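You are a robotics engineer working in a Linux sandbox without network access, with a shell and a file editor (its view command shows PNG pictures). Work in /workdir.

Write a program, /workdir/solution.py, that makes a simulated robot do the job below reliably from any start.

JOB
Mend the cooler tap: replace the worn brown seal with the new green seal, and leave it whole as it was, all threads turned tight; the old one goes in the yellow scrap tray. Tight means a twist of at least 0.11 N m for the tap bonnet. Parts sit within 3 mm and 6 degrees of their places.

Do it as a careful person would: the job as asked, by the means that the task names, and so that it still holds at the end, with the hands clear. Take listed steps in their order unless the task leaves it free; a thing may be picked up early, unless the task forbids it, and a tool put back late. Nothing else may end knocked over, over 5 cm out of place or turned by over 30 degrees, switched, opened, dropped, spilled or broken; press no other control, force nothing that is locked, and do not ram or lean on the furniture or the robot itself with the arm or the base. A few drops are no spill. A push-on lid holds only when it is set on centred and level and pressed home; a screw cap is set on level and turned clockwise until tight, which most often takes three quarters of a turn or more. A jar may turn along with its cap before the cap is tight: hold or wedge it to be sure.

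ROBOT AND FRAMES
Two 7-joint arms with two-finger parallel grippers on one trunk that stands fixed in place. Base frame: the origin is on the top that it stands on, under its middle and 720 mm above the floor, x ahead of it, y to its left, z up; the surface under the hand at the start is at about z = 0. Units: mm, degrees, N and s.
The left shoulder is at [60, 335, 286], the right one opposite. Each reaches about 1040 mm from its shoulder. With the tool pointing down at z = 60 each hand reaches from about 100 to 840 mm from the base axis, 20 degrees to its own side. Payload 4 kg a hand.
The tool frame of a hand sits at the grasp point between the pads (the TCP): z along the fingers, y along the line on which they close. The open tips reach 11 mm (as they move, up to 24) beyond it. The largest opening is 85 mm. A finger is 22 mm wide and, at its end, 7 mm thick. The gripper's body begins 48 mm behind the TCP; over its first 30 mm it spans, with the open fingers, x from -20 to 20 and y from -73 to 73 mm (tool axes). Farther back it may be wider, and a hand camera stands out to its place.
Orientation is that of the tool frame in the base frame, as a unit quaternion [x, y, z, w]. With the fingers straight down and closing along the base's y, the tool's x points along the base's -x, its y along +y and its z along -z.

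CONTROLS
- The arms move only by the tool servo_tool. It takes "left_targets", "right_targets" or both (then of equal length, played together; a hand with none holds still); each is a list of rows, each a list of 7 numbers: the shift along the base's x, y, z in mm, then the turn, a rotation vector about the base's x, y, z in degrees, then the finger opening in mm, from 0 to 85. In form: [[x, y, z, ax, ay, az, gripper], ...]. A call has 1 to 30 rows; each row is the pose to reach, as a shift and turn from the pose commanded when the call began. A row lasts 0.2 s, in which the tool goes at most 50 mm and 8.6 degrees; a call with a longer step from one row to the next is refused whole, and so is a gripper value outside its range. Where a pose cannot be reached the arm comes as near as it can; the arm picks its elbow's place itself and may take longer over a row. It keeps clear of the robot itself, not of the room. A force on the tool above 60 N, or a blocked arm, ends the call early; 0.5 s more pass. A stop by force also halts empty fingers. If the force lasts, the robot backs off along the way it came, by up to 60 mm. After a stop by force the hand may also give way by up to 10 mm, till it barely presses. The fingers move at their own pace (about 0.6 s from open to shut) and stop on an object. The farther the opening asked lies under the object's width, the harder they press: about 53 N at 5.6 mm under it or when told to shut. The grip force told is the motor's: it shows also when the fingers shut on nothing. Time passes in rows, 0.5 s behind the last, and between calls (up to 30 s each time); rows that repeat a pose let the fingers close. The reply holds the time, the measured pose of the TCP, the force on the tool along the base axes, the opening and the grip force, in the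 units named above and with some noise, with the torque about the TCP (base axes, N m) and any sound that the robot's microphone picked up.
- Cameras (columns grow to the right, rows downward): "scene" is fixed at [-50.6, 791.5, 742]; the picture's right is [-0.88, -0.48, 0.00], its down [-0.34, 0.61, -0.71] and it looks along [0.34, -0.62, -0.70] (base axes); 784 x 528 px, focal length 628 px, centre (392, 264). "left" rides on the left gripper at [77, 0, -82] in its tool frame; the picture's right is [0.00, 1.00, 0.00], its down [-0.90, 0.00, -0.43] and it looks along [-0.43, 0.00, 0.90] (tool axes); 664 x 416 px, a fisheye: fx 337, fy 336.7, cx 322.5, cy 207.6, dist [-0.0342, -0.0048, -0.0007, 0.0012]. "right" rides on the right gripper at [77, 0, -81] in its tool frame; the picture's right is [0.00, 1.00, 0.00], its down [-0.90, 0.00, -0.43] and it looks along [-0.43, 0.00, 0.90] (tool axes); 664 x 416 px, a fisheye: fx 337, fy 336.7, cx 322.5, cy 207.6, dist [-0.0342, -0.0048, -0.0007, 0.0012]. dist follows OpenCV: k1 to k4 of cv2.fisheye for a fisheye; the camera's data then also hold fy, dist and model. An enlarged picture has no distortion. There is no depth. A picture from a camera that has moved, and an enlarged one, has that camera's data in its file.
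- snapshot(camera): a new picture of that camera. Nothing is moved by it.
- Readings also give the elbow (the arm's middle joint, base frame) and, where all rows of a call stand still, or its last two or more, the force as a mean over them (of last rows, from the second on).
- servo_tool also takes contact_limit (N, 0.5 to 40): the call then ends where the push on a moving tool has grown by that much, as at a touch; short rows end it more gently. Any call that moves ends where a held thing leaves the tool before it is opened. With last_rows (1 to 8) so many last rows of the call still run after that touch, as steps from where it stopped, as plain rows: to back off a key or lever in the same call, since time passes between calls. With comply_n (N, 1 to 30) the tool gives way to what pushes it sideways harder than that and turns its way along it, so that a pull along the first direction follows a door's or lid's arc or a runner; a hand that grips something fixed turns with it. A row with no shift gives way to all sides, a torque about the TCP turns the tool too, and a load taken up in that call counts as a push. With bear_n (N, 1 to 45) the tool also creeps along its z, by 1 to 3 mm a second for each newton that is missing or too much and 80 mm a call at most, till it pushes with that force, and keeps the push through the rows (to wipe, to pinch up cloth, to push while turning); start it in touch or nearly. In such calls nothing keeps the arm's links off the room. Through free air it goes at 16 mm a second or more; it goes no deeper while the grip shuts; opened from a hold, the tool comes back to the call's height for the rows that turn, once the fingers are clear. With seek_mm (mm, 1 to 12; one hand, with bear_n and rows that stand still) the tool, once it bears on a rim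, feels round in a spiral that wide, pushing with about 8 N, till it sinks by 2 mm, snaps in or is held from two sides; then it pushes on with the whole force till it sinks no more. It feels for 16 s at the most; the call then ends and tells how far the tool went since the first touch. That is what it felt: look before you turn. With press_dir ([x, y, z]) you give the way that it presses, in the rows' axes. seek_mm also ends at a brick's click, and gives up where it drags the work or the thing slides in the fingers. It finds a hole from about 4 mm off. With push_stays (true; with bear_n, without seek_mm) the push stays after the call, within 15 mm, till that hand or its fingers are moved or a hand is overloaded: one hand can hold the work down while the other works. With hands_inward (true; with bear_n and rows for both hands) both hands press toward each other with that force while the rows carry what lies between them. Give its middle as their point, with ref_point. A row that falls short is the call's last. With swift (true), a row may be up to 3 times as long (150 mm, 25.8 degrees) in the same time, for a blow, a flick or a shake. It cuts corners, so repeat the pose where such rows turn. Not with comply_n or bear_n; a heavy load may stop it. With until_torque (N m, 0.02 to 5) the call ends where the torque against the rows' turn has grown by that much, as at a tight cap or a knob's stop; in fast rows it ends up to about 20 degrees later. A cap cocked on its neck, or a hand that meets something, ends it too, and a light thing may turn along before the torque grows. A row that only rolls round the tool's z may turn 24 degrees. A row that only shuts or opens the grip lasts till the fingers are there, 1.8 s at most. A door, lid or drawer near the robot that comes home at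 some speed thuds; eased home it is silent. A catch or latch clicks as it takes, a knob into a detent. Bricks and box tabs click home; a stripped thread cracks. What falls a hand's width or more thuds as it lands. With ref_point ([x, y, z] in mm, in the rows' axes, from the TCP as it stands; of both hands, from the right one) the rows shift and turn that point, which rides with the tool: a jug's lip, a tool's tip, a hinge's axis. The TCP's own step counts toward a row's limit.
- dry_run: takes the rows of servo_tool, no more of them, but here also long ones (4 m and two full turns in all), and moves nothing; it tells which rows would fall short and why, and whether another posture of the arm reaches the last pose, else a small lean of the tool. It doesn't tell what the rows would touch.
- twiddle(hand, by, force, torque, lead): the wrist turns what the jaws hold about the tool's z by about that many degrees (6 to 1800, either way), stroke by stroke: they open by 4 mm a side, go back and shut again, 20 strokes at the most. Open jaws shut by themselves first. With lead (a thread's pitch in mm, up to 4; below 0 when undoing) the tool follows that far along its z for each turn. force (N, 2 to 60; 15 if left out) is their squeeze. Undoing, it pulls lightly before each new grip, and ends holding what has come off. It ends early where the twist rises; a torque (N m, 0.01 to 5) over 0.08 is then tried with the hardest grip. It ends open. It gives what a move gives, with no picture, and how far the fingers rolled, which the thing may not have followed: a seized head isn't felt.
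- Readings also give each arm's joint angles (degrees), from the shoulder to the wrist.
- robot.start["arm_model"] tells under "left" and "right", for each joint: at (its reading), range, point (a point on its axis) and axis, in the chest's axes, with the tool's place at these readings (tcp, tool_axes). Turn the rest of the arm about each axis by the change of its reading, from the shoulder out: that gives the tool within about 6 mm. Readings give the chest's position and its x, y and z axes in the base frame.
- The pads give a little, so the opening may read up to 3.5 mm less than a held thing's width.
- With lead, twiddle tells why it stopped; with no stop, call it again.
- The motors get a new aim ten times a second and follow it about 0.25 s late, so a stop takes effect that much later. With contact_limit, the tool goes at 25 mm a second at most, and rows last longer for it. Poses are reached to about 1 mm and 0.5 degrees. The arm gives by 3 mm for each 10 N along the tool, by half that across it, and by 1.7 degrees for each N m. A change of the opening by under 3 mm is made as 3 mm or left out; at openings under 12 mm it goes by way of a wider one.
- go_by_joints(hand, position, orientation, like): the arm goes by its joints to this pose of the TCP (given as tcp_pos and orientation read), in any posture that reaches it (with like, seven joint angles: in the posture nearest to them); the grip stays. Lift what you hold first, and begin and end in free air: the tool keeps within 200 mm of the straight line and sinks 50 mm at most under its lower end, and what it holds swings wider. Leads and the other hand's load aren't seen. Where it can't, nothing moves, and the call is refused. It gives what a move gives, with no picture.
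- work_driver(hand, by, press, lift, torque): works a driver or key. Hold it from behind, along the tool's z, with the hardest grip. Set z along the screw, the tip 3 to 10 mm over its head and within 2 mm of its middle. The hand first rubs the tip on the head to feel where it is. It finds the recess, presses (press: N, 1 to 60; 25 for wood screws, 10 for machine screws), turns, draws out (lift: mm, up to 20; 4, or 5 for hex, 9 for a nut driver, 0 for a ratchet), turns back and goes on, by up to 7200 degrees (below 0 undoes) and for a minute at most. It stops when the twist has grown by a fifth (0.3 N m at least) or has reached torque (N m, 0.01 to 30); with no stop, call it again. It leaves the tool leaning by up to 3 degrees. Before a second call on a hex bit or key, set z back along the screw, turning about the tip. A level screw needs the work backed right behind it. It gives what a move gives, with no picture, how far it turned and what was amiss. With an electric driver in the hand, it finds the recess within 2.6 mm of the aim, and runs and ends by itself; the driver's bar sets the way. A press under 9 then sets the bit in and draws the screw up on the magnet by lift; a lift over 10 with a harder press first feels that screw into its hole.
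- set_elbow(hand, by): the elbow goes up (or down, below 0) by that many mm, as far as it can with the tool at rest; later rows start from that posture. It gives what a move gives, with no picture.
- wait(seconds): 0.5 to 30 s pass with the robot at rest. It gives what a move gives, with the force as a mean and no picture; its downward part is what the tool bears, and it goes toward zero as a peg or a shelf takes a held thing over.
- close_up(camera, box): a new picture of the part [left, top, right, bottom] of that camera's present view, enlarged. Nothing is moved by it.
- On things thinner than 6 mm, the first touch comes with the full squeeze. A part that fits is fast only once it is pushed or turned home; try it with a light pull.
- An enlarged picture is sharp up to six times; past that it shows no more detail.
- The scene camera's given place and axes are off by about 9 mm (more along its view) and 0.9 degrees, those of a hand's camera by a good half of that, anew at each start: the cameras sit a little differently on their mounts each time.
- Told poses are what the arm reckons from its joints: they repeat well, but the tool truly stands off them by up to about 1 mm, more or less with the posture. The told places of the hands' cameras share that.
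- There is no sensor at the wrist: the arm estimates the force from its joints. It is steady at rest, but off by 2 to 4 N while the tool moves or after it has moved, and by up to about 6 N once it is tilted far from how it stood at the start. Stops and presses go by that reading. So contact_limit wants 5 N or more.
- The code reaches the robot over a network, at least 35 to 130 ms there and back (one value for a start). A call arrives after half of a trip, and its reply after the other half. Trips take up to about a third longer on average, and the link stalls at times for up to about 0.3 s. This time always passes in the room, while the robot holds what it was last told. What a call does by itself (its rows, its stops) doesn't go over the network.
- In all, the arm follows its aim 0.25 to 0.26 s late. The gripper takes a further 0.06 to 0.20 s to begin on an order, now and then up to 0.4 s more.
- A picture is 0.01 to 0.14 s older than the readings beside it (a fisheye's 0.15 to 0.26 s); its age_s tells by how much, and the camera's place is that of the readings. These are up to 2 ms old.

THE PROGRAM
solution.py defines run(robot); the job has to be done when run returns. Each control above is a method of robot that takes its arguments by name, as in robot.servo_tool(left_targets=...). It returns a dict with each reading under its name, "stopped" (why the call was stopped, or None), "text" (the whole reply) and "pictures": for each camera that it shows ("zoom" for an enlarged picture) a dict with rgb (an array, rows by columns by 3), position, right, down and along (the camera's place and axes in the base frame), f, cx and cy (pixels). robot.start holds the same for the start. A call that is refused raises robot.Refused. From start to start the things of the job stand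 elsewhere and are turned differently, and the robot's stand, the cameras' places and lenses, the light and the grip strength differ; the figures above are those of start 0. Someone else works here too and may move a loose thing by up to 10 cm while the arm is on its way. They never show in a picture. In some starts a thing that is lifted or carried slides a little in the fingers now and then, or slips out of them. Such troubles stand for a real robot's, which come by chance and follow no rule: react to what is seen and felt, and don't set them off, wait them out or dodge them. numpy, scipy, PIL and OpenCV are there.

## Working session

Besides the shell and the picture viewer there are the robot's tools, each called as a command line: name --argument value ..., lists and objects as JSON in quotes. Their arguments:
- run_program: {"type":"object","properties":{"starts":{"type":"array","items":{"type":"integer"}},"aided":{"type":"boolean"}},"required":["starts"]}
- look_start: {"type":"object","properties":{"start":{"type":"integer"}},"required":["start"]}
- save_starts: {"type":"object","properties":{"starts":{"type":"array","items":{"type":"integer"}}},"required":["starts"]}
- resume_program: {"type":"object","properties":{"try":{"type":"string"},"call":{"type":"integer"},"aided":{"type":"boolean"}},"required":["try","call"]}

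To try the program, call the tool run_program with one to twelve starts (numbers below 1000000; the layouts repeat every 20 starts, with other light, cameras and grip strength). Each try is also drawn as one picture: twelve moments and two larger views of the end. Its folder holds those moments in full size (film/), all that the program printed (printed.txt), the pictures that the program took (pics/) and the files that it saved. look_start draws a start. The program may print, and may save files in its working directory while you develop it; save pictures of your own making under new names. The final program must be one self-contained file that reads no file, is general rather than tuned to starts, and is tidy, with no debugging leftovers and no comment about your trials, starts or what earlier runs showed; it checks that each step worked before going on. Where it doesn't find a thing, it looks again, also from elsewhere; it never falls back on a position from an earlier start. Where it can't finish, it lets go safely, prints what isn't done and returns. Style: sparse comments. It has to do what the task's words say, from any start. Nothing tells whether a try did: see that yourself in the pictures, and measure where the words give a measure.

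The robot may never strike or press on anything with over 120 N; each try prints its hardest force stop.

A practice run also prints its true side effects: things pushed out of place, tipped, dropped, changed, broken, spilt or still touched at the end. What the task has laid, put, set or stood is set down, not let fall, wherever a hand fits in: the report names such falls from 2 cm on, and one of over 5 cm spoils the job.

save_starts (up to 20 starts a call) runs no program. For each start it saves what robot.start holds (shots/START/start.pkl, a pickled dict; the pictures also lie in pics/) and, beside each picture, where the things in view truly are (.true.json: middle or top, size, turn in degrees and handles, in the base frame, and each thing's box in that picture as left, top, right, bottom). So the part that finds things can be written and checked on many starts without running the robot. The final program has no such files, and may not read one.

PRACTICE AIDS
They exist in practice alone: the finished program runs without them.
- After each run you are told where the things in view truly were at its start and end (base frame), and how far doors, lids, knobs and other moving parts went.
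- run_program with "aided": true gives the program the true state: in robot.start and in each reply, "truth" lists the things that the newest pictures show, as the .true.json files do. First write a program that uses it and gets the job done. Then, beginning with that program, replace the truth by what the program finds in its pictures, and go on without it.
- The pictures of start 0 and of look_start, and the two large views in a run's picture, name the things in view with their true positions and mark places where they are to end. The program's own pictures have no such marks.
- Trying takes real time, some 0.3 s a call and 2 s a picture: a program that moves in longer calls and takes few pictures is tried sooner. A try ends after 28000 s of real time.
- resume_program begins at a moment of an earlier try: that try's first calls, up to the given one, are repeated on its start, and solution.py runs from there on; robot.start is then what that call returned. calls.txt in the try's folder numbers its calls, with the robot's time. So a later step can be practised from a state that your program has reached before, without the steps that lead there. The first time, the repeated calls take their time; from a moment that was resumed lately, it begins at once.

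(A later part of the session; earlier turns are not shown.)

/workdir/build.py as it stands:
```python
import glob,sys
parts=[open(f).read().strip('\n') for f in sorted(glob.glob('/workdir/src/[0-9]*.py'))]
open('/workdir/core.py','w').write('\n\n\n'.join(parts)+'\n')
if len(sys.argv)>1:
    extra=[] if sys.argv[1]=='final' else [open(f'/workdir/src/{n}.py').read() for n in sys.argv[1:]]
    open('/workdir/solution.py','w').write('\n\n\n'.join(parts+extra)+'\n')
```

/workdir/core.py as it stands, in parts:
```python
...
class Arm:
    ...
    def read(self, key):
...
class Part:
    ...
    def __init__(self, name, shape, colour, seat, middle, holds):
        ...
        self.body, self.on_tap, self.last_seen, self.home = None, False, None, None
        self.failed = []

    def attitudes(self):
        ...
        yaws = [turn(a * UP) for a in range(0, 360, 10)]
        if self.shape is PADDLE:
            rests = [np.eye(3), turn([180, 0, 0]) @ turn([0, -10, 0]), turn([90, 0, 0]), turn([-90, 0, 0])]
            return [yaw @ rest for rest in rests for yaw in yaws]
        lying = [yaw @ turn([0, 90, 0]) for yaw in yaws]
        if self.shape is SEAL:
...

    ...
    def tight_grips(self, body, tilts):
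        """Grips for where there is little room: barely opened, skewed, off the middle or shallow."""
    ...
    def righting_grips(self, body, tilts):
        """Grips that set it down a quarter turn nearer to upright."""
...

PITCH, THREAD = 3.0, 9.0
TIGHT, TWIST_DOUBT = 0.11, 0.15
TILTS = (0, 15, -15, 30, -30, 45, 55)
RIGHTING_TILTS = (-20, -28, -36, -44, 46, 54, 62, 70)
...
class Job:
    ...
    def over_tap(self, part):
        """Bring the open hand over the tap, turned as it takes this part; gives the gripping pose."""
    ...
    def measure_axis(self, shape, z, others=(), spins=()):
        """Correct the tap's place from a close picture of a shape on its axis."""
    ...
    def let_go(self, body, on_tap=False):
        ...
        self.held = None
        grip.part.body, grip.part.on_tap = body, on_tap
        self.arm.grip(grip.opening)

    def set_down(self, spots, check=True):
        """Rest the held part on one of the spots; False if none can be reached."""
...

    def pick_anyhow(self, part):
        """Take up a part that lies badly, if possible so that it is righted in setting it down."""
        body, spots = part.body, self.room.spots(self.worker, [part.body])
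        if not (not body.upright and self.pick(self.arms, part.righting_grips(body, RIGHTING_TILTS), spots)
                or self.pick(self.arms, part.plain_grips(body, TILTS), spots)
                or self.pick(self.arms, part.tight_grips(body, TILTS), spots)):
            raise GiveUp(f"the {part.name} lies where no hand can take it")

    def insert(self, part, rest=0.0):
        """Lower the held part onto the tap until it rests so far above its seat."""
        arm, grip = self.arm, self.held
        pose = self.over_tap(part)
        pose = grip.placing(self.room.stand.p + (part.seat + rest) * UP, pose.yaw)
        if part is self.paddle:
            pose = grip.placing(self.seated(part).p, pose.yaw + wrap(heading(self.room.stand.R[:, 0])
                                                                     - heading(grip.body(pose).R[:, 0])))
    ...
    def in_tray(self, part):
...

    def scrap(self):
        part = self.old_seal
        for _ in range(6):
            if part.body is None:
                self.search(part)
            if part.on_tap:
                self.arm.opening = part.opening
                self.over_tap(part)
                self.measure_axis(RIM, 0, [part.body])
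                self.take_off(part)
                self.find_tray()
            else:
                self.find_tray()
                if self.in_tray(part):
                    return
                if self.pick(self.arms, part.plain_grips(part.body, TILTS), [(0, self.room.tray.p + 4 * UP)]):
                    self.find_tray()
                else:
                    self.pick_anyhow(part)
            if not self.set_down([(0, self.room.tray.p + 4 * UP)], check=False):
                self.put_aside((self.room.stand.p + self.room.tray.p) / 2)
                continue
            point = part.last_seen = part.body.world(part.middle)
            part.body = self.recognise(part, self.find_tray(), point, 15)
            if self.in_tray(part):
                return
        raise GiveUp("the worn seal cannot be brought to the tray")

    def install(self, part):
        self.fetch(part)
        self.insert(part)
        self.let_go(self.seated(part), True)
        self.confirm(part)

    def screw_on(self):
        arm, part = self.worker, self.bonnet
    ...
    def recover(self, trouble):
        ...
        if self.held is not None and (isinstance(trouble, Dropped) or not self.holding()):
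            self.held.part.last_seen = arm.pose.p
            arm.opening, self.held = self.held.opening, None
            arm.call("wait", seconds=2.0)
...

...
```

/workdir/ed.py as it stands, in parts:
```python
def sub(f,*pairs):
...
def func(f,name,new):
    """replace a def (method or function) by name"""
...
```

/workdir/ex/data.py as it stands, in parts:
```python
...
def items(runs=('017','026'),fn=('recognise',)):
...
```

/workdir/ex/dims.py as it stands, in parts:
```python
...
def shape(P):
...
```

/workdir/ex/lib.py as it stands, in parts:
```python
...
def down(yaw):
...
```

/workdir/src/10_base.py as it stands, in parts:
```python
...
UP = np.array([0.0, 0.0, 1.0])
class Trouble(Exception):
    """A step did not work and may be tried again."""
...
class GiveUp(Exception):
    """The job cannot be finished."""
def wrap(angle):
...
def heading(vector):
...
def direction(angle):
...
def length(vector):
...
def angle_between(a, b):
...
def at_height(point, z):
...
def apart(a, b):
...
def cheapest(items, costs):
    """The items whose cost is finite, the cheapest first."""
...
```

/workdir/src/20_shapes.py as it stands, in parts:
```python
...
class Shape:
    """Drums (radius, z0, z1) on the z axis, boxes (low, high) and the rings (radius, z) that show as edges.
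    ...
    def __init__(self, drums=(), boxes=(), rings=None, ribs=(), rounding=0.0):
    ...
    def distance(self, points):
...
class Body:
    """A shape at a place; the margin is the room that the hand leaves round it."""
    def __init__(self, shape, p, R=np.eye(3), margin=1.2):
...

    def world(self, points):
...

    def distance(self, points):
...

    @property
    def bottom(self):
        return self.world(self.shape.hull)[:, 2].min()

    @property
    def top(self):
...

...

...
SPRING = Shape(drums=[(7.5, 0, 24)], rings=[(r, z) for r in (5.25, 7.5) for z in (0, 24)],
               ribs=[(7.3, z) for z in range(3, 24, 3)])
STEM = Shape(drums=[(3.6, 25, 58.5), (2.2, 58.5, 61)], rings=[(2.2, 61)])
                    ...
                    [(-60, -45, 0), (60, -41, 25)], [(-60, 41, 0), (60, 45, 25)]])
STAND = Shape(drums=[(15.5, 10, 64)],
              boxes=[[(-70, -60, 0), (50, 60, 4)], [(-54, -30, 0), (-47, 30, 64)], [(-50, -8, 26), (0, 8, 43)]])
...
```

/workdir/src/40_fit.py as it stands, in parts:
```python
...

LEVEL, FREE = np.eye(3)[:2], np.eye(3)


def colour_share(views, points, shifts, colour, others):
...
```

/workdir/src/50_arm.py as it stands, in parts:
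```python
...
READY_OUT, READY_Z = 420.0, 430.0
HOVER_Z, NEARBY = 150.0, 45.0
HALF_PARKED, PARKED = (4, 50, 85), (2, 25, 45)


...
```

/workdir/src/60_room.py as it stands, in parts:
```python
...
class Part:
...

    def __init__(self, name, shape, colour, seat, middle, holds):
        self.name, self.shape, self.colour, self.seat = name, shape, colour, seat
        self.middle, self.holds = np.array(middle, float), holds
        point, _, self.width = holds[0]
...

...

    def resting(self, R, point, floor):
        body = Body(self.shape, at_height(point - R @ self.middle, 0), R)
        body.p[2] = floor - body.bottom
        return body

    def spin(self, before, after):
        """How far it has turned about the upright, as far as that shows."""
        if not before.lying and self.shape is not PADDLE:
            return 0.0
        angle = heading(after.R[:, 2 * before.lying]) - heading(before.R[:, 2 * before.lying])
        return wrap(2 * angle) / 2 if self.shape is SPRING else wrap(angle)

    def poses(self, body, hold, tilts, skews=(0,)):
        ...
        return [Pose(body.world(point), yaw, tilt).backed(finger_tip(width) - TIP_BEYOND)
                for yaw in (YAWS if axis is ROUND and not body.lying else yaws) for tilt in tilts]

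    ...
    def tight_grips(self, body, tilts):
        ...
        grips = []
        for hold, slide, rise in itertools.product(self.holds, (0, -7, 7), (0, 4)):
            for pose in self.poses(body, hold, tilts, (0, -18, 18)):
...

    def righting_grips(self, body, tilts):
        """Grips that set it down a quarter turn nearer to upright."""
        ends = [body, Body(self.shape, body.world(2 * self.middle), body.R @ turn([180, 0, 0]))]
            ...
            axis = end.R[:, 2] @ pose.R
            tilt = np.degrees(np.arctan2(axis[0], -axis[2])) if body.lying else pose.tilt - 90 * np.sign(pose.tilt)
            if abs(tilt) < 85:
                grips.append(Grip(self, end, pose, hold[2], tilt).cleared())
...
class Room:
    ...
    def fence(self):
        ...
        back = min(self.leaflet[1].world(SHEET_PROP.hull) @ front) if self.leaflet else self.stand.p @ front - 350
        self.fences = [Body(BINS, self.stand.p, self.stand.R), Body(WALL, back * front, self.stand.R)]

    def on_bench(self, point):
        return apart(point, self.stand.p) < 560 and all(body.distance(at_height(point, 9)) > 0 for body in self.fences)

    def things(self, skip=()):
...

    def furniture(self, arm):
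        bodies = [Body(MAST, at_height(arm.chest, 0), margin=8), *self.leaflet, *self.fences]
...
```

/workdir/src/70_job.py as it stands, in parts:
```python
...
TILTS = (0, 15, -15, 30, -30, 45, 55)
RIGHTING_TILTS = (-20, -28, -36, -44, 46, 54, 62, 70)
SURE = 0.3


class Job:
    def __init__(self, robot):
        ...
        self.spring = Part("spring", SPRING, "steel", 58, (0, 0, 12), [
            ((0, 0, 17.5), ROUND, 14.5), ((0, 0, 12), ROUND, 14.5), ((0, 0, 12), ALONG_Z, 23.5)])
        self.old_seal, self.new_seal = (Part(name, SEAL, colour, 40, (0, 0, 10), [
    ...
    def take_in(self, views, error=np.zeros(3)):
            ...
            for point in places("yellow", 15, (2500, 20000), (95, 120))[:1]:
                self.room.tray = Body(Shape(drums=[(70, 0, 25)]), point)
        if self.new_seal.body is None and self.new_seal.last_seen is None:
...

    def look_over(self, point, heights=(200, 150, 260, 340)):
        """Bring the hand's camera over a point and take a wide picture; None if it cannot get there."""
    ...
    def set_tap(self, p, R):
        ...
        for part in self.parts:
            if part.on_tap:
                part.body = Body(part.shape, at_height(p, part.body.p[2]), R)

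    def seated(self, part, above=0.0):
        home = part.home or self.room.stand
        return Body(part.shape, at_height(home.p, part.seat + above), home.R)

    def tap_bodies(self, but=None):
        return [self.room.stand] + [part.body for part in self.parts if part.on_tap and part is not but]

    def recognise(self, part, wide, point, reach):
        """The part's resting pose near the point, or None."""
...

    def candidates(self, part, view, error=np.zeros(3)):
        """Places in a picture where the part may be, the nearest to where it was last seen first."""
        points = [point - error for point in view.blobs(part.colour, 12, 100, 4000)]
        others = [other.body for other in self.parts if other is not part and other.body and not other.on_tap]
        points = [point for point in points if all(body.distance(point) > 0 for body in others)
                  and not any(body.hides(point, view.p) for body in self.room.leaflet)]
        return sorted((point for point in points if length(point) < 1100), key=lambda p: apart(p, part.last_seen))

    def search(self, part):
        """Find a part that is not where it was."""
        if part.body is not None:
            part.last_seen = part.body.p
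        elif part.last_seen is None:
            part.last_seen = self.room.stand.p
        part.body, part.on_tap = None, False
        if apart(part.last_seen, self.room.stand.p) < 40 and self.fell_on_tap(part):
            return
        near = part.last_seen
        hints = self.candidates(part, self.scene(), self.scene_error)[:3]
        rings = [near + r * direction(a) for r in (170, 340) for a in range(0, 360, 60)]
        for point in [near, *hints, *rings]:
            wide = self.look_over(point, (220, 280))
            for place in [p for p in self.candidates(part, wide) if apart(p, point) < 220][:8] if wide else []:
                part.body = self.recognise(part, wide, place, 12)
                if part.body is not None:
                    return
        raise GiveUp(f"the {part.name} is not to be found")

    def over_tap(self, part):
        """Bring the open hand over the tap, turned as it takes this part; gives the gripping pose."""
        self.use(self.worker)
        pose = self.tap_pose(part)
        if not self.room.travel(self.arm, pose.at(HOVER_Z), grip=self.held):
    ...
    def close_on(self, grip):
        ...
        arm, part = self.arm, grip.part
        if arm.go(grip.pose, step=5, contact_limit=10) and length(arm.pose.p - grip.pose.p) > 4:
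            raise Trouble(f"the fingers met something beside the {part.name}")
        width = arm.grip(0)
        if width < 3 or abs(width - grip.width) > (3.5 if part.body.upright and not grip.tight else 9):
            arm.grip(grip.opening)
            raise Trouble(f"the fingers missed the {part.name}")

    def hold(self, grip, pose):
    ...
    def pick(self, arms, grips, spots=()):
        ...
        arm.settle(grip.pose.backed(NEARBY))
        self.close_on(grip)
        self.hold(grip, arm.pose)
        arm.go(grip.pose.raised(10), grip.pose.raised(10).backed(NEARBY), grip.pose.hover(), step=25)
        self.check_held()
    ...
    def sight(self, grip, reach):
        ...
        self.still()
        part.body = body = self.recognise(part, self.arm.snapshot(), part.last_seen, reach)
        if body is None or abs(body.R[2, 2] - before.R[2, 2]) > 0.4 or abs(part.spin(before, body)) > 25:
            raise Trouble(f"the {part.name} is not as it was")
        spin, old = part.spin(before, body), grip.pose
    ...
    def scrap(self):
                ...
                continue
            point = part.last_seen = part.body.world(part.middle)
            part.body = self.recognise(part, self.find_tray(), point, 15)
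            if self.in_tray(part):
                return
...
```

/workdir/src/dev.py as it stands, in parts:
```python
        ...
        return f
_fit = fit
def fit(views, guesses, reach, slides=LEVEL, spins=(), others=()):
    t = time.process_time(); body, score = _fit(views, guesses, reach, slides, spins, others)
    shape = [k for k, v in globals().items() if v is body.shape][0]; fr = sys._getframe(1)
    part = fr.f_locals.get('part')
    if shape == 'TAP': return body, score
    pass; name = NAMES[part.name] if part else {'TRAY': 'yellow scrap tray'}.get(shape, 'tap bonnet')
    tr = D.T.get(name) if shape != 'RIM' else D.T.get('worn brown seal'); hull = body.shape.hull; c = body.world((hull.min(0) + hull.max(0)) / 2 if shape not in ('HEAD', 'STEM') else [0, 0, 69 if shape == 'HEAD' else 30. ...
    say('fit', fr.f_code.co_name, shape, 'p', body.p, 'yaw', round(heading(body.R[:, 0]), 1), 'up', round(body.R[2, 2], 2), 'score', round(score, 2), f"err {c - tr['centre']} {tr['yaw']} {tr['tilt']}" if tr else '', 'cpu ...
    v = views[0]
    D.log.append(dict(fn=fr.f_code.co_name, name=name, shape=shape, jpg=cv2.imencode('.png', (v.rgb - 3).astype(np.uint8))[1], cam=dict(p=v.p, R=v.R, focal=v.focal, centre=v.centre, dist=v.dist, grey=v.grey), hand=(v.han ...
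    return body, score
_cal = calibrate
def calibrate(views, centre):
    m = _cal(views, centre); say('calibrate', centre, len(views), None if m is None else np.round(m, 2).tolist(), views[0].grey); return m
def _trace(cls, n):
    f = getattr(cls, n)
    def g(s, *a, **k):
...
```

```bash
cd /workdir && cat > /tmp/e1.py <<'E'
from ed import *
sub('20_shapes.py','ribs=[(7.3, z) for z in range(3, 24, 3)])','ribs=[(7.3, z) for z in np.arange(1.5, 23, 1.5)])')
sub('60_room.py','''    def __init__(self, name, shape, colour, seat, middle, holds):
        self.name, self.shape, self.colour, self.seat = name, shape, colour, seat
''','''    def __init__(self, name, shape, colour, seat, middle, holds, sure=SURE):
        self.name, self.shape, self.colour, self.seat, self.sure = name, shape, colour, seat, sure
''','''    def resting(self, R, point, floor):
        body = Body(self.shape, at_height(point - R @ self.middle, 0), R)
        body.p[2] = floor - body.bottom
        return body
''','''    def resting(self, point, floor):
        """Its resting poses round a point on a level top."""
        bodies = [Body(self.shape, at_height(point - R @ self.middle, 0), R) for R in self.attitudes()]
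        return [Body(self.shape, body.p + (floor - body.bottom) * UP, body.R) for body in bodies]

    def leaning(self, point):
        """Poses round a point in all attitudes."""
        attitudes = Rotation.random(2500 if self.shape is PADDLE else 400, 0).as_matrix()
        return [Body(self.shape, point - R @ self.middle, R) for R in attitudes]

    def lose(self):
        if self.body is not None:
            self.last_seen = self.body.world(self.middle)
        self.body, self.on_tap = None, False
''','''        if not before.lying and self.shape is not PADDLE:
            return 0.0
        angle = heading(after.R[:, 2 * before.lying]) - heading(before.R[:, 2 * before.lying])
        return wrap(2 * angle) / 2 if self.shape is SPRING else wrap(angle)
''','''        return 0.0 if before.level and self.shape is not PADDLE else heading((after.R @ before.R.T)[:, 0])
''','''(YAWS if axis is ROUND and not body.lying else yaws)''','''(YAWS if axis is ROUND and body.level else yaws)''',
'''(0, -7, 7), (0, 4)):''','''(0, -7, 7), (0, 4, 8)):''',
'''            tilt = np.degrees(np.arctan2(axis[0], -axis[2])) if body.lying else pose.tilt - 90 * np.sign(pose.tilt)
''','''            tilt = np.degrees(np.arctan2(axis[0], -axis[2])) if end.R[2, 2] > -0.7 else pose.tilt - np.copysign(90, pose.tilt)
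''','''"""Grips that set it down a quarter turn nearer to upright."""''','''"""Grips that set it down upright, or a quarter turn nearer to that."""''',
'''Body(BINS, self.stand.p, self.stand.R), Body(WALL''','''Body(BINS, self.stand.p, self.stand.R, 10.0), Body(WALL''',
'''        return apart(point, self.stand.p) < 560 and all(body.distance(at_height(point, 9)) > 0 for body in self.fences)
''','''        return apart(point, self.stand.p) < 560 and all(body.distance(at_height(point, 9)) > -9 for body in self.fences)
''','''    def furniture(self, arm):''','''    def screens(self, part, arm):
        """What may hide the part from a camera; a tray that is not yet measured is left out."""
        return [body for body in self.things([part.body]) + self.furniture(arm) if body.shape is not ROUGH_TRAY]

    def bears(self, body, part):
        """Whether the part could be so: in the air it would fall, and it cannot be inside another thing."""
        points = body.world(np.vstack([body.shape.hull, body.shape.core]))
        gap = min(body.bottom, *(other.distance(points).min() for other in self.things([part.body])))
        return -7 < gap < 7

    def furniture(self, arm):''')
sub('20_shapes.py','''    @property
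    def lying(self):
        return int(abs(self.R[2, 2]) < 0.7)
''','''    @property
    def level(self):
        return abs(self.R[2, 2]) > 0.97
''','''STAND = Shape(''','''ROUGH_TRAY = Shape(drums=[(70, 0, 25)])
STAND = Shape(''')
sub('40_fit.py','LEVEL, FREE = np.eye(3)[:2], np.eye(3)\n','LEVEL, FREE = np.eye(3)[:2], np.eye(3)\nSURE = 0.3\n')
sub('50_arm.py','HOVER_Z, NEARBY = 150.0, 45.0\n','HOVER_Z, NEARBY = 150.0, 45.0\nCAMERA = np.array([77.0, 0.0, -82.0])\n')
sub('70_job.py','''RIGHTING_TILTS = (-20, -28, -36, -44, 46, 54, 62, 70)
SURE = 0.3
''','''RIGHTING_TILTS = (0, -20, -28, -36, -44, 20, 46, 54, 62, 70)
''','((0, 0, 12), ALONG_Z, 23.5)])','((0, 0, 12), ALONG_Z, 23.5)], sure=0.2)',
'Body(Shape(drums=[(70, 0, 25)]), point)','Body(ROUGH_TRAY, point)')
func('70_job.py','look_over','''
    def look_over(self, point, heights=(200, 150, 260, 340), suits=None):
        """Bring the hand's camera over a point, to a place that suits, and take a wide picture; None if there is none."""
        arm = self.arm
        for tilt, z in itertools.product((0, 25, -25, 45), heights):
            poses = [Pose(at_height(point, 20), yaw, tilt).backed(z - 20) for yaw in YAWS]
            poses = [pose for pose in poses if suits is None or suits(pose.p + pose.R @ CAMERA)]
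            costs = self.room.cost(arm, poses, arm.opening, grip=self.held) + arm.rolling(poses)
            if any(self.room.travel(arm, pose, grip=self.held) for pose in cheapest(poses, costs)[:2]):
                self.still()
                return arm.snapshot()
        return None
''')
func('70_job.py','recognise','''
    def track(self, part, wide, reach):
        """The part's pose if it still lies about as it did, else None."""
        point = part.body.world(part.middle)
        views = [self.arm.close_up(wide, point + 6 * UP, 50 + reach)]
        options = {"spins": [UP], "others": self.room.screens(part, self.arm), "colour": part.colour}
        body, score = fit(views, [part.body.turned(a * UP) for a in range(-20, 21, 10)], reach, **options)
        _, rival = fit(views, part.resting(point, self.room.floor(point)), reach, **options)
        return body if score > max(part.sure, 0.8 * rival) else None

    def inspect(self, part, place):
        """The part's pose near the place, from close pictures from three sides; None if it is not there."""
        def suits(eye):
            return all(angle_between(eye - place, view.p - place) > 25 for view in views) \\
                and not any(body.hides(place + 10 * UP, eye) for body in others if body.distance(place + 10 * UP) > 0)

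        if self.room.tray is not None and apart(place, self.room.tray.p) < 130:
            self.find_tray()
        views, others = [], self.room.screens(part, self.arm)
        for _ in range(3):
            wide = self.look_over(place, (place[2] + 130, place[2] + 190), suits)
            if wide is not None:
                views.append(self.arm.close_up(wide, place + 8 * UP, 70))
        if len(views) < 2:
            return None
        body, score = fit(views, part.resting(place, self.room.floor(place)), 22, LEVEL, [UP], others, part.colour)
        if score < 1.5 * part.sure:
            leaning, better = fit(views, part.leaning(place + 8 * UP), 26, FREE, FREE, others, part.colour)
            if better > 1.2 * score:
                body, score = leaning, better
        return body if score > part.sure and self.room.bears(body, part) else None
''')
func('70_job.py','candidates','''
    def candidates(self, part, view, error=np.zeros(3)):
        """Places in a picture where the part may lie, the likeliest first."""
        cells, others = self.room.cells + 12 * UP, self.room.screens(part, self.arm)
        coloured = view.sample(view.mask(part.colour), cells + error)
        coloured[coloured > 0] *= view.shows(cells[coloured > 0] + error, others)
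        heat = cv2.GaussianBlur(coloured, (0, 0), 1.4)
        places = []
        for point in cheapest(cells[heat > 0.2], (apart(cells, part.last_seen) / 1000 - heat)[heat > 0.2]):
            if len(places) < 24 and (not places or apart(places, point).min() > 30) and self.room.on_bench(point):
                places.append(point)
        fits = [fit([view], part.resting(point + error, self.room.floor(point)), 18, others=others, colour=part.colour)
                for point in places]
        return [body.world(part.middle) - error for body, score in sorted(fits, key=lambda item: -item[1]) if score > 0.06]

    def hiding_places(self, part):
        """Places to inspect for a lost part: where it was, on top of the tap, then wherever a camera hints at it."""
        def hints(point):
            wide = self.look_over(point, (220, 280))
            return [place for place in self.candidates(part, wide) if apart(place, point) < 300][:3] if wide else []

        near, tap = part.last_seen, self.room.stand.p
        first = hints(near)
        yield from first[:1]
        if apart(near, tap) < 70:
            yield tap + (max(body.top for body in self.tap_bodies()) - 5) * UP
        yield from first[1:]
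        rings = [near + r * direction(a) for r in (170, 340) for a in range(0, 360, 60)]
        for point in self.candidates(part, self.scene(), self.scene_error)[:2] + rings:
            if self.room.on_bench(point):
                yield from hints(point)[:2]
''')
func('70_job.py','search','''
    def search(self, part):
        """Find a part that is not where it was."""
        part.lose()
        if part.last_seen is None:
            part.last_seen = self.room.stand.p
        if apart(part.last_seen, self.room.stand.p) < 40 and self.fell_on_tap(part):
            return
        inspected = []
        for place in self.hiding_places(part):
            if all(length(place - other) > 20 for other in inspected):
                inspected.append(place)
                part.body = self.inspect(part, place)
                if part.body is not None:
                    return
        raise GiveUp(f"the {part.name} is not to be found")
''')
sub('70_job.py','''        self.close_on(grip)
        self.hold(grip, arm.pose)
        arm.go(grip.pose.raised(10)''','''        self.close_on(grip)
        self.hold(grip, arm.pose)
        arm.go(grip.pose.raised(10)''',
'''        if arm.go(grip.pose, step=5, contact_limit=10) and length(arm.pose.p - grip.pose.p) > 4:
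            raise''','''        if arm.go(grip.pose, step=5, contact_limit=10) and length(arm.pose.p - grip.pose.p) > 4:
            part.lose()
            raise''','''            arm.grip(grip.opening)
            raise Trouble(f"the fingers missed the {part.name}")''','''            arm.grip(grip.opening)
            part.lose()
            raise Trouble(f"the fingers missed the {part.name}")''',
'''        part.body = body = self.recognise(part, self.arm.snapshot(), part.last_seen, reach)
        if body is None or abs(body.R[2, 2] - before.R[2, 2]) > 0.4 or abs(part.spin(before, body)) > 25:
''','''        part.body = body = self.track(part, self.arm.snapshot(), reach)
        if body is None:
''','''            if part.on_tap:
                self.take_off(part)
            elif part.body.upright and self.pick([self.worker], part.plain_grips(part.body, [0])):
                return
            else:
                self.pick_anyhow(part)
            self.put_aside()
''','''            if part.on_tap:
                self.take_off(part)
                self.put_aside()
            elif part.body.upright and self.pick([self.worker], part.plain_grips(part.body, [0])):
                return
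            else:
                self.pick_anyhow(part)
                self.put_aside()
                part.lose()
''','''            point = part.last_seen = part.body.world(part.middle)
            part.body = self.recognise(part, self.find_tray(), point, 15)
''','''            part.last_seen = part.body.world(part.middle)
            part.body = self.track(part, self.find_tray(), 15)
''')
E
PYTHONPATH=. python3 /tmp/e1.py && python3 build.py && cd ex && python3 k3.py spring; grep -n "lying" ../src/[0-9]*.py
```

```text
('tap spring', 'off') 23 score 0.00 0.07 0.26 old 0.00 0.12 0.43 share 0.00 0.37 0.67 rms 138.33 137.55 max 280.82 1.00 t 0.37 026_start46:16
('tap spring', 0) 25 score 0.50 0.58 0.64 old 0.50 0.58 0.64 share 1.00 1.00 1.00 rms 0.67 0.67 max 1.45 0.00 t 0.51 017_start2:11
('tap spring', 90) 5 score 0.24 0.34 0.40 old 0.20 0.28 0.35 share 0.76 1.00 1.00 rms 2.08 1.87 max 6.48 1.00 t 0.52 026_start42:13
../src/60_room.py:28:        lying = [yaw @ turn([0, 90, 0]) for yaw in yaws]
../src/60_room.py:30:            return [np.eye(3)] + lying + [yaw @ turn([0, 101, 0]) for yaw in yaws]
../src/60_room.py:31:        return [np.eye(3)] + (lying[:18] if self.shape is SPRING else lying + [turn([180, 0, 0])])
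```

```bash
cd /workdir && cat > /tmp/e1.py <<'E'
from ed import *
sub('20_shapes.py','ribs=[(7.3, z) for z in np.arange(1.5, 23, 1.5)])','ribs=[(7.3, z) for z in range(3, 24, 3)])')
sub('60_room.py','''        return 0.0 if before.level and self.shape is not PADDLE else heading((after.R @ before.R.T)[:, 0])
''','''        if self.shape is PADDLE:
            return wrap(heading(after.R[:, 0]) - heading(before.R[:, 0]))
        return 0.0 if before.level else wrap(heading(after.R[:, 2]) - heading(before.R[:, 2]))
''','''        self.failed = []
''','''        self.fell, self.failed = False, []
''')
func('60_room.py','bears','''
    def admits(self, body):
        """Whether a body could be there without lying inside the table or another thing."""
        points = body.world(np.vstack([body.shape.hull, body.shape.core]))
        return min(body.bottom, *(other.distance(points).min() for other in self.things())) > -6
''')
func('70_job.py','track','''
    def track(self, part, wide, reach):
        """The part's pose if it still lies about as it did, else None."""
        before, point = part.body, part.body.world(part.middle)
        views = [self.arm.close_up(wide, point + 6 * UP, 50 + reach)]
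        resting = part.resting(point, self.room.floor(point))
        alike = [body for body in resting
                 if angle_between(body.R[:, 2], before.R[:, 2]) < 25 and abs(part.spin(before, body)) < 25]
        (body, score), (_, rival) = (
            fit(views, guesses, reach, LEVEL, [UP], self.room.screens(part, self.arm), part.colour)
            for guesses in (alike + [before.turned(a * UP) for a in (-10, 0, 10)], resting))
        return body if score > max(part.sure, 0.8 * rival) else None
''')
sub('70_job.py','''        body, score = fit(views, part.resting(place, self.room.floor(place)), 22, LEVEL, [UP], others, part.colour)
        if score < 1.5 * part.sure:
''','''        body, score = None, 0.0
        if place[2] < PERCH_Z:
            body, score = fit(views, part.resting(place, self.room.floor(place)), 22, LEVEL, [UP], others, part.colour)
        if score < 1.5 * part.sure:
''','self.room.bears(body, part)','self.room.admits(body)',
'''            yield tap + (max(body.top for body in self.tap_bodies()) - 5) * UP''','''            yield tap + PERCH_Z * UP''',
'''PITCH, THREAD = 3.0, 9.0
''','''PITCH, THREAD, PERCH_Z = 3.0, 9.0, 82.0
''',
'''        grip.part.body, grip.part.on_tap = body, on_tap
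''','''        grip.part.body, grip.part.on_tap, grip.part.fell = body, on_tap, False
''','''            self.held.part.last_seen = arm.pose.p
''','''            self.held.part.last_seen, self.held.part.fell = arm.pose.p, True
''','''            else:
                self.pick_anyhow(part)
                self.put_aside()
                part.lose()
''','''            else:
                self.shift(part)
                part.lose()
''','''            self.take_off(part)
            self.put_aside()

    def unscrew''','''            self.take_off(part)
            self.put_aside()
        elif part.body.bottom > 2:
            self.shift(part)
            self.search(part)

    def unscrew''')
func('70_job.py','pick_anyhow','''
    def pick_anyhow(self, part):
        """Take up a part that lies badly, if possible so that it is righted in setting it down."""
        body, spots = part.body, self.room.spots(self.worker, [part.body])
        return not body.upright and self.pick(self.arms, part.righting_grips(body, RIGHTING_TILTS), spots) \\
            or self.pick(self.arms, part.plain_grips(body, TILTS), spots) \\
            or self.pick(self.arms, part.tight_grips(body, TILTS), spots)

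    def shift(self, part, near=None):
        """Move a part that lies badly to a free place."""
        if not self.pick_anyhow(part):
            part.lose()
            raise Trouble(f"the {part.name} lies where no hand can take it")
        self.put_aside(near)
''')
func('70_job.py','scrap','''
    def scrap(self):
        part = self.old_seal
        for _ in range(6):
            if part.body is None:
                self.search(part)
            if part.on_tap:
                self.arm.opening = part.opening
                self.over_tap(part)
                self.measure_axis(RIM, 0, [part.body])
                self.take_off(part)
            else:
                self.find_tray()
                if self.in_tray(part) and (not part.fell or len(part.failed) > 2):
                    return
                if not self.pick(self.arms, part.plain_grips(part.body, TILTS), self.tray_spot()):
                    if not self.in_tray(part):
                        self.shift(part, (self.room.stand.p + self.room.tray.p) / 2)
                        part.lose()
                        continue
                    if not self.pick_anyhow(part):
                        return
            self.find_tray()
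            if not self.set_down(self.tray_spot(), check=False):
                self.put_aside((self.room.stand.p + self.room.tray.p) / 2)
                continue
            part.last_seen = part.body.world(part.middle)
            part.body = self.track(part, self.find_tray(), 15)
            if self.in_tray(part):
                return
        raise GiveUp("the worn seal cannot be brought to the tray")

    def tray_spot(self):
        return [(0, self.room.tray.p + 4 * UP)]
''')
s=open('src/dev.py').read()
a,b=s.index('_fit = fit'),s.index('_cal = calibrate')
s=s[:a]+'''_fit = fit
def sname(sh): return [k for k, v in globals().items() if v is sh][0]
def pack(v):
    if not hasattr(v, 'packed'): v.packed = dict(jpg=cv2.imencode('.jpg', (v.rgb - 3).astype(np.uint8), [1, 97])[1], cam=dict(p=v.p, R=v.R, focal=v.focal, centre=v.centre, dist=v.dist, grey=v.grey), hand=v.hand and (v.hand.p, v.hand.R, float(D.job.arm.read('grip_width'))))
    return v.packed
def fit(views, guesses, reach, slides=LEVEL, spins=(), others=(), colour=None):
    t = time.process_time(); body, score = _fit(views, guesses, reach, slides, spins, others, colour)
    shape = sname(body.shape); fr = sys._getframe(1)
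    while fr.f_code.co_name.startswith('<'): fr = fr.f_back
    part = fr.f_locals.get('part'); fn = fr.f_code.co_name
    if shape == 'TAP': return body, score
    name = NAMES[part.name] if part else {'TRAY': 'yellow scrap tray'}.get(shape, 'tap bonnet')
    tr = D.T.get(name) if shape != 'RIM' else D.T.get('worn brown seal'); hull = body.shape.hull; c = body.world((hull.min(0) + hull.max(0)) / 2 if shape not in ('HEAD', 'STEM') else [0, 0, 69 if shape == 'HEAD' else 30.5])
    if fn != 'candidates' or score > 0.15: say('fit', fn, shape, len(views), len(guesses), 'p', body.p, 'yaw', round(heading(body.R[:, 0]), 1), 'tilt', round(angle_between(body.R[:, 2], UP)), 'score', round(score, 2), f"err {c - tr['centre']} {tr['yaw']} {tr['tilt']}" if tr else '', 'cpu', round(time.process_time() - t, 1), 'log', len(D.log))
    D.log.append(dict(fn=fn, name=name, shape=shape, **pack(views[0]), views=[pack(v) for v in views], guess=[(g.p, g.R) for g in guesses[:150]], n=len(guesses), place=fr.f_locals.get('place'), args=(reach, slides, spins), colour=colour, others=[(sname(o.shape), o.p.copy(), o.R) for o in others], body=(body.p.copy(), body.R), score=score, truth=tr))
    return body, score
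'''+s[b:]
open('src/dev.py','w').write(s)
E
PYTHONPATH=. python3 /tmp/e1.py && python3 build.py dev drop && python3 -m pyflakes core.py 2>/dev/null; python3 -c "import solution" && cat ex/sim.py | head -60; cat ex/drops.py
```

```text
"""offline kinematic harness: planning only"""
import sys,pickle,json,glob,time,copy,io,contextlib; sys.path.insert(0,'/workdir')
import core
from core import *
np.set_printoptions(suppress=True,precision=1,linewidth=200)
class Refused(Exception): pass
class Fake:
    Refused=Refused
    def __init__(s,n):
        s.start=pickle.load(open(f'/workdir/shots/{n}/start.pkl','rb')); s.r={k:v for k,v in s.start.items() if k not in('pictures','arm_model')}; s.r['stopped']=None; s.r['text']=''
        s.T={}
        for f in glob.glob(f'/workdir/shots/{n}/pics/*.true.json'):
            d=json.load(open(f)); d=d if isinstance(d,list) else d.get('things',d)
            for t in d:
                if 'centre' in t: s.T[t['name']]=t
        for h in('left','right'): s.r[h+'_joint angles']=[0]*7
        s.rows=0
    def servo_tool(s,**a):
        h='left' if 'left_targets' in a else 'right'; rows=np.array(a[h+'_targets']); r=rows[-1]; s.rows+=len(rows)+3
        assert len(rows)<=30
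        s.r=dict(s.r); s.r[h+'_tcp_pos']=list(np.array(s.r[h+'_tcp_pos'])+r[:3])
        s.r[h+'_orientation']=(Rotation.from_rotvec(r[3:6],degrees=True)*Rotation.from_quat(s.r[h+'_orientation'])).as_quat()
        s.r[h+'_grip_width']=r[6] if r[6] else s.width
        return s.r
    def go_by_joints(s,hand,position,orientation,like):
        s.r=dict(s.r); s.r[hand+'_tcp_pos']=position; s.r[hand+'_orientation']=orientation; return s.r
    def dry_run(s,**a): return {}
    def wait(s,**a): return s.r
Arm.snapshot=lambda s:'view'
class Sim(Job):
    def __init__(s,n):
        super().__init__(Fake(n)); s.n=n; s.moves=[]; s.true={}
    def scene(s): return View(s.robot.start['pictures']['scene'])
    def calibrate(s,arm):
        arm.mount=np.zeros(6)
        for _,spot in s.room.spots(arm)[:1]: s.see(spot,200)
    def see(s,point,r):
        room=s.room; tap=np.array(s.robot.T['tap bonnet']['centre'])*[1,1,0]; R=turn((s.robot.T['blue tap paddle']['yaw']-90)*UP); L=(room.cells-tap)@R
        ok=(apart(room.cells,point)<r)&(np.abs(L[...,1])<430)&(L[...,0]<350)&(L[...,0]>-450)
        for b in room.things()+[Body(COLUMN,a.base) for a in s.arms]+[Body(MAST,at_height(s.arms[0].chest,0))]: ok&=b.distance(room.cells+3*UP)>8
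        for b in room.leaflet: ok&=(b.distance(room.cells+3*UP)>0)&~b.hides(room.cells,at_height(point,300))
        room.bare|=ok
    def find_tap(s,views):
        rough=s.room.stand.p
        T=s.robot.T; p=np.array(T['tap bonnet']['centre'])*[1,1,0]; R=turn((T['blue tap paddle']['yaw']-90)*UP)
        assert s.look_over(rough,(210,250))
        s.scene_error=rough-p
        for b in s.room.leaflet: b.p-=s.scene_error
        s.lay_out(Body(HEAD,p,R),views)
        t=T['new green seal']; s.new_seal.body=Body(SEAL,at_height(t['centre'],0))
        t=T.get('yellow scrap tray') or dict(centre=[183,-132],yaw=67); s.true_tray=Body(TRAY,at_height(t['centre'],0),turn(t['yaw']*UP))
        s.see(p,250); return True
    def find_tray(s):
        if not s.look_over(s.true_tray.p,(190,250)): raise GiveUp('tray unseen')
        s.room.tray=s.true_tray
    def recognise(s,part,wide,point,reach): return s.true.get(part) or part.body
    def search(s,part):
        part.body=s.true[part]; s.look_over(part.body.p,(220,280)); s.see(part.body.p,200)
    def is_bare(s,spot): return True
    def lower(s,pose,beyond): s.arm.go(pose); return 0
from sim import *
def one(a):
    n,count,seed=a
    rng=np.random.default_rng(seed*100+n); j=Sim(n); res=[]
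    with contextlib.redirect_stdout(io.StringIO()):
        j.survey(); j.remove(j.paddle); j.remove(j.bonnet); j.remove(j.spring); j.find_tray()
    j.old_seal.on_tap=False; j.old_seal.body=None
    base={p:p.body for p in j.parts}
    for k in range(count):
        j.held=None; j.use(j.worker); j.arm.rise(); j.arm.ready(); j.room.taken=[]
        for p in j.parts: p.body=base[p]; p.failed=[]; j.true[p]=p.body
        part=j.parts[rng.integers(5)]; part.body=None
        while 1:
            goal=base[part].p if base[part] is not None else j.room.tray.p
            pt=j.room.stand.p+(goal-j.room.stand.p)*rng.uniform()+np.r_[rng.normal(0,70,2),0]
            A=part.attitudes(); R=A[rng.integers(len(A))]
            if part.shape is BONNET and rng.uniform()<.4: R=A[-1]
            b=part.resting(R,pt,j.room.floor(pt)); H=b.world(part.shape.hull)
            if all(o.shape.distance(o.local(H)).min()>-.1 for o in j.room.things()+j.room.furniture(j.worker)): break
        j.true[part]=b; part.last_seen=pt; j.moves=[]; t=time.time()
        try:
            j.scrap() if part is j.old_seal else j.fetch(part); r='ok'
        except (Trouble,GiveUp) as e: r='FAIL '+str(e)
        res.append((n,part.name,pt[:2].round(),j.room.stand.local(pt)[:2].round(),round(R[2,2],1),round(heading(R[:,2])),r,[m[2][0]+str(m[-1]) if m[0]=='pick' else m[-1] for m in j.moves],round(time.time()-t)))
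    return res
if __name__=='__main__':
    from multiprocessing import Pool
    count,seed=int(sys.argv[1]),int(sys.argv[2])
    for res in Pool(2).imap(one,[(int(n),count,seed) for n in sys.argv[3:] or (0,1,2,5,7,10)]):
        for r in res: print(*r,flush=True)
```

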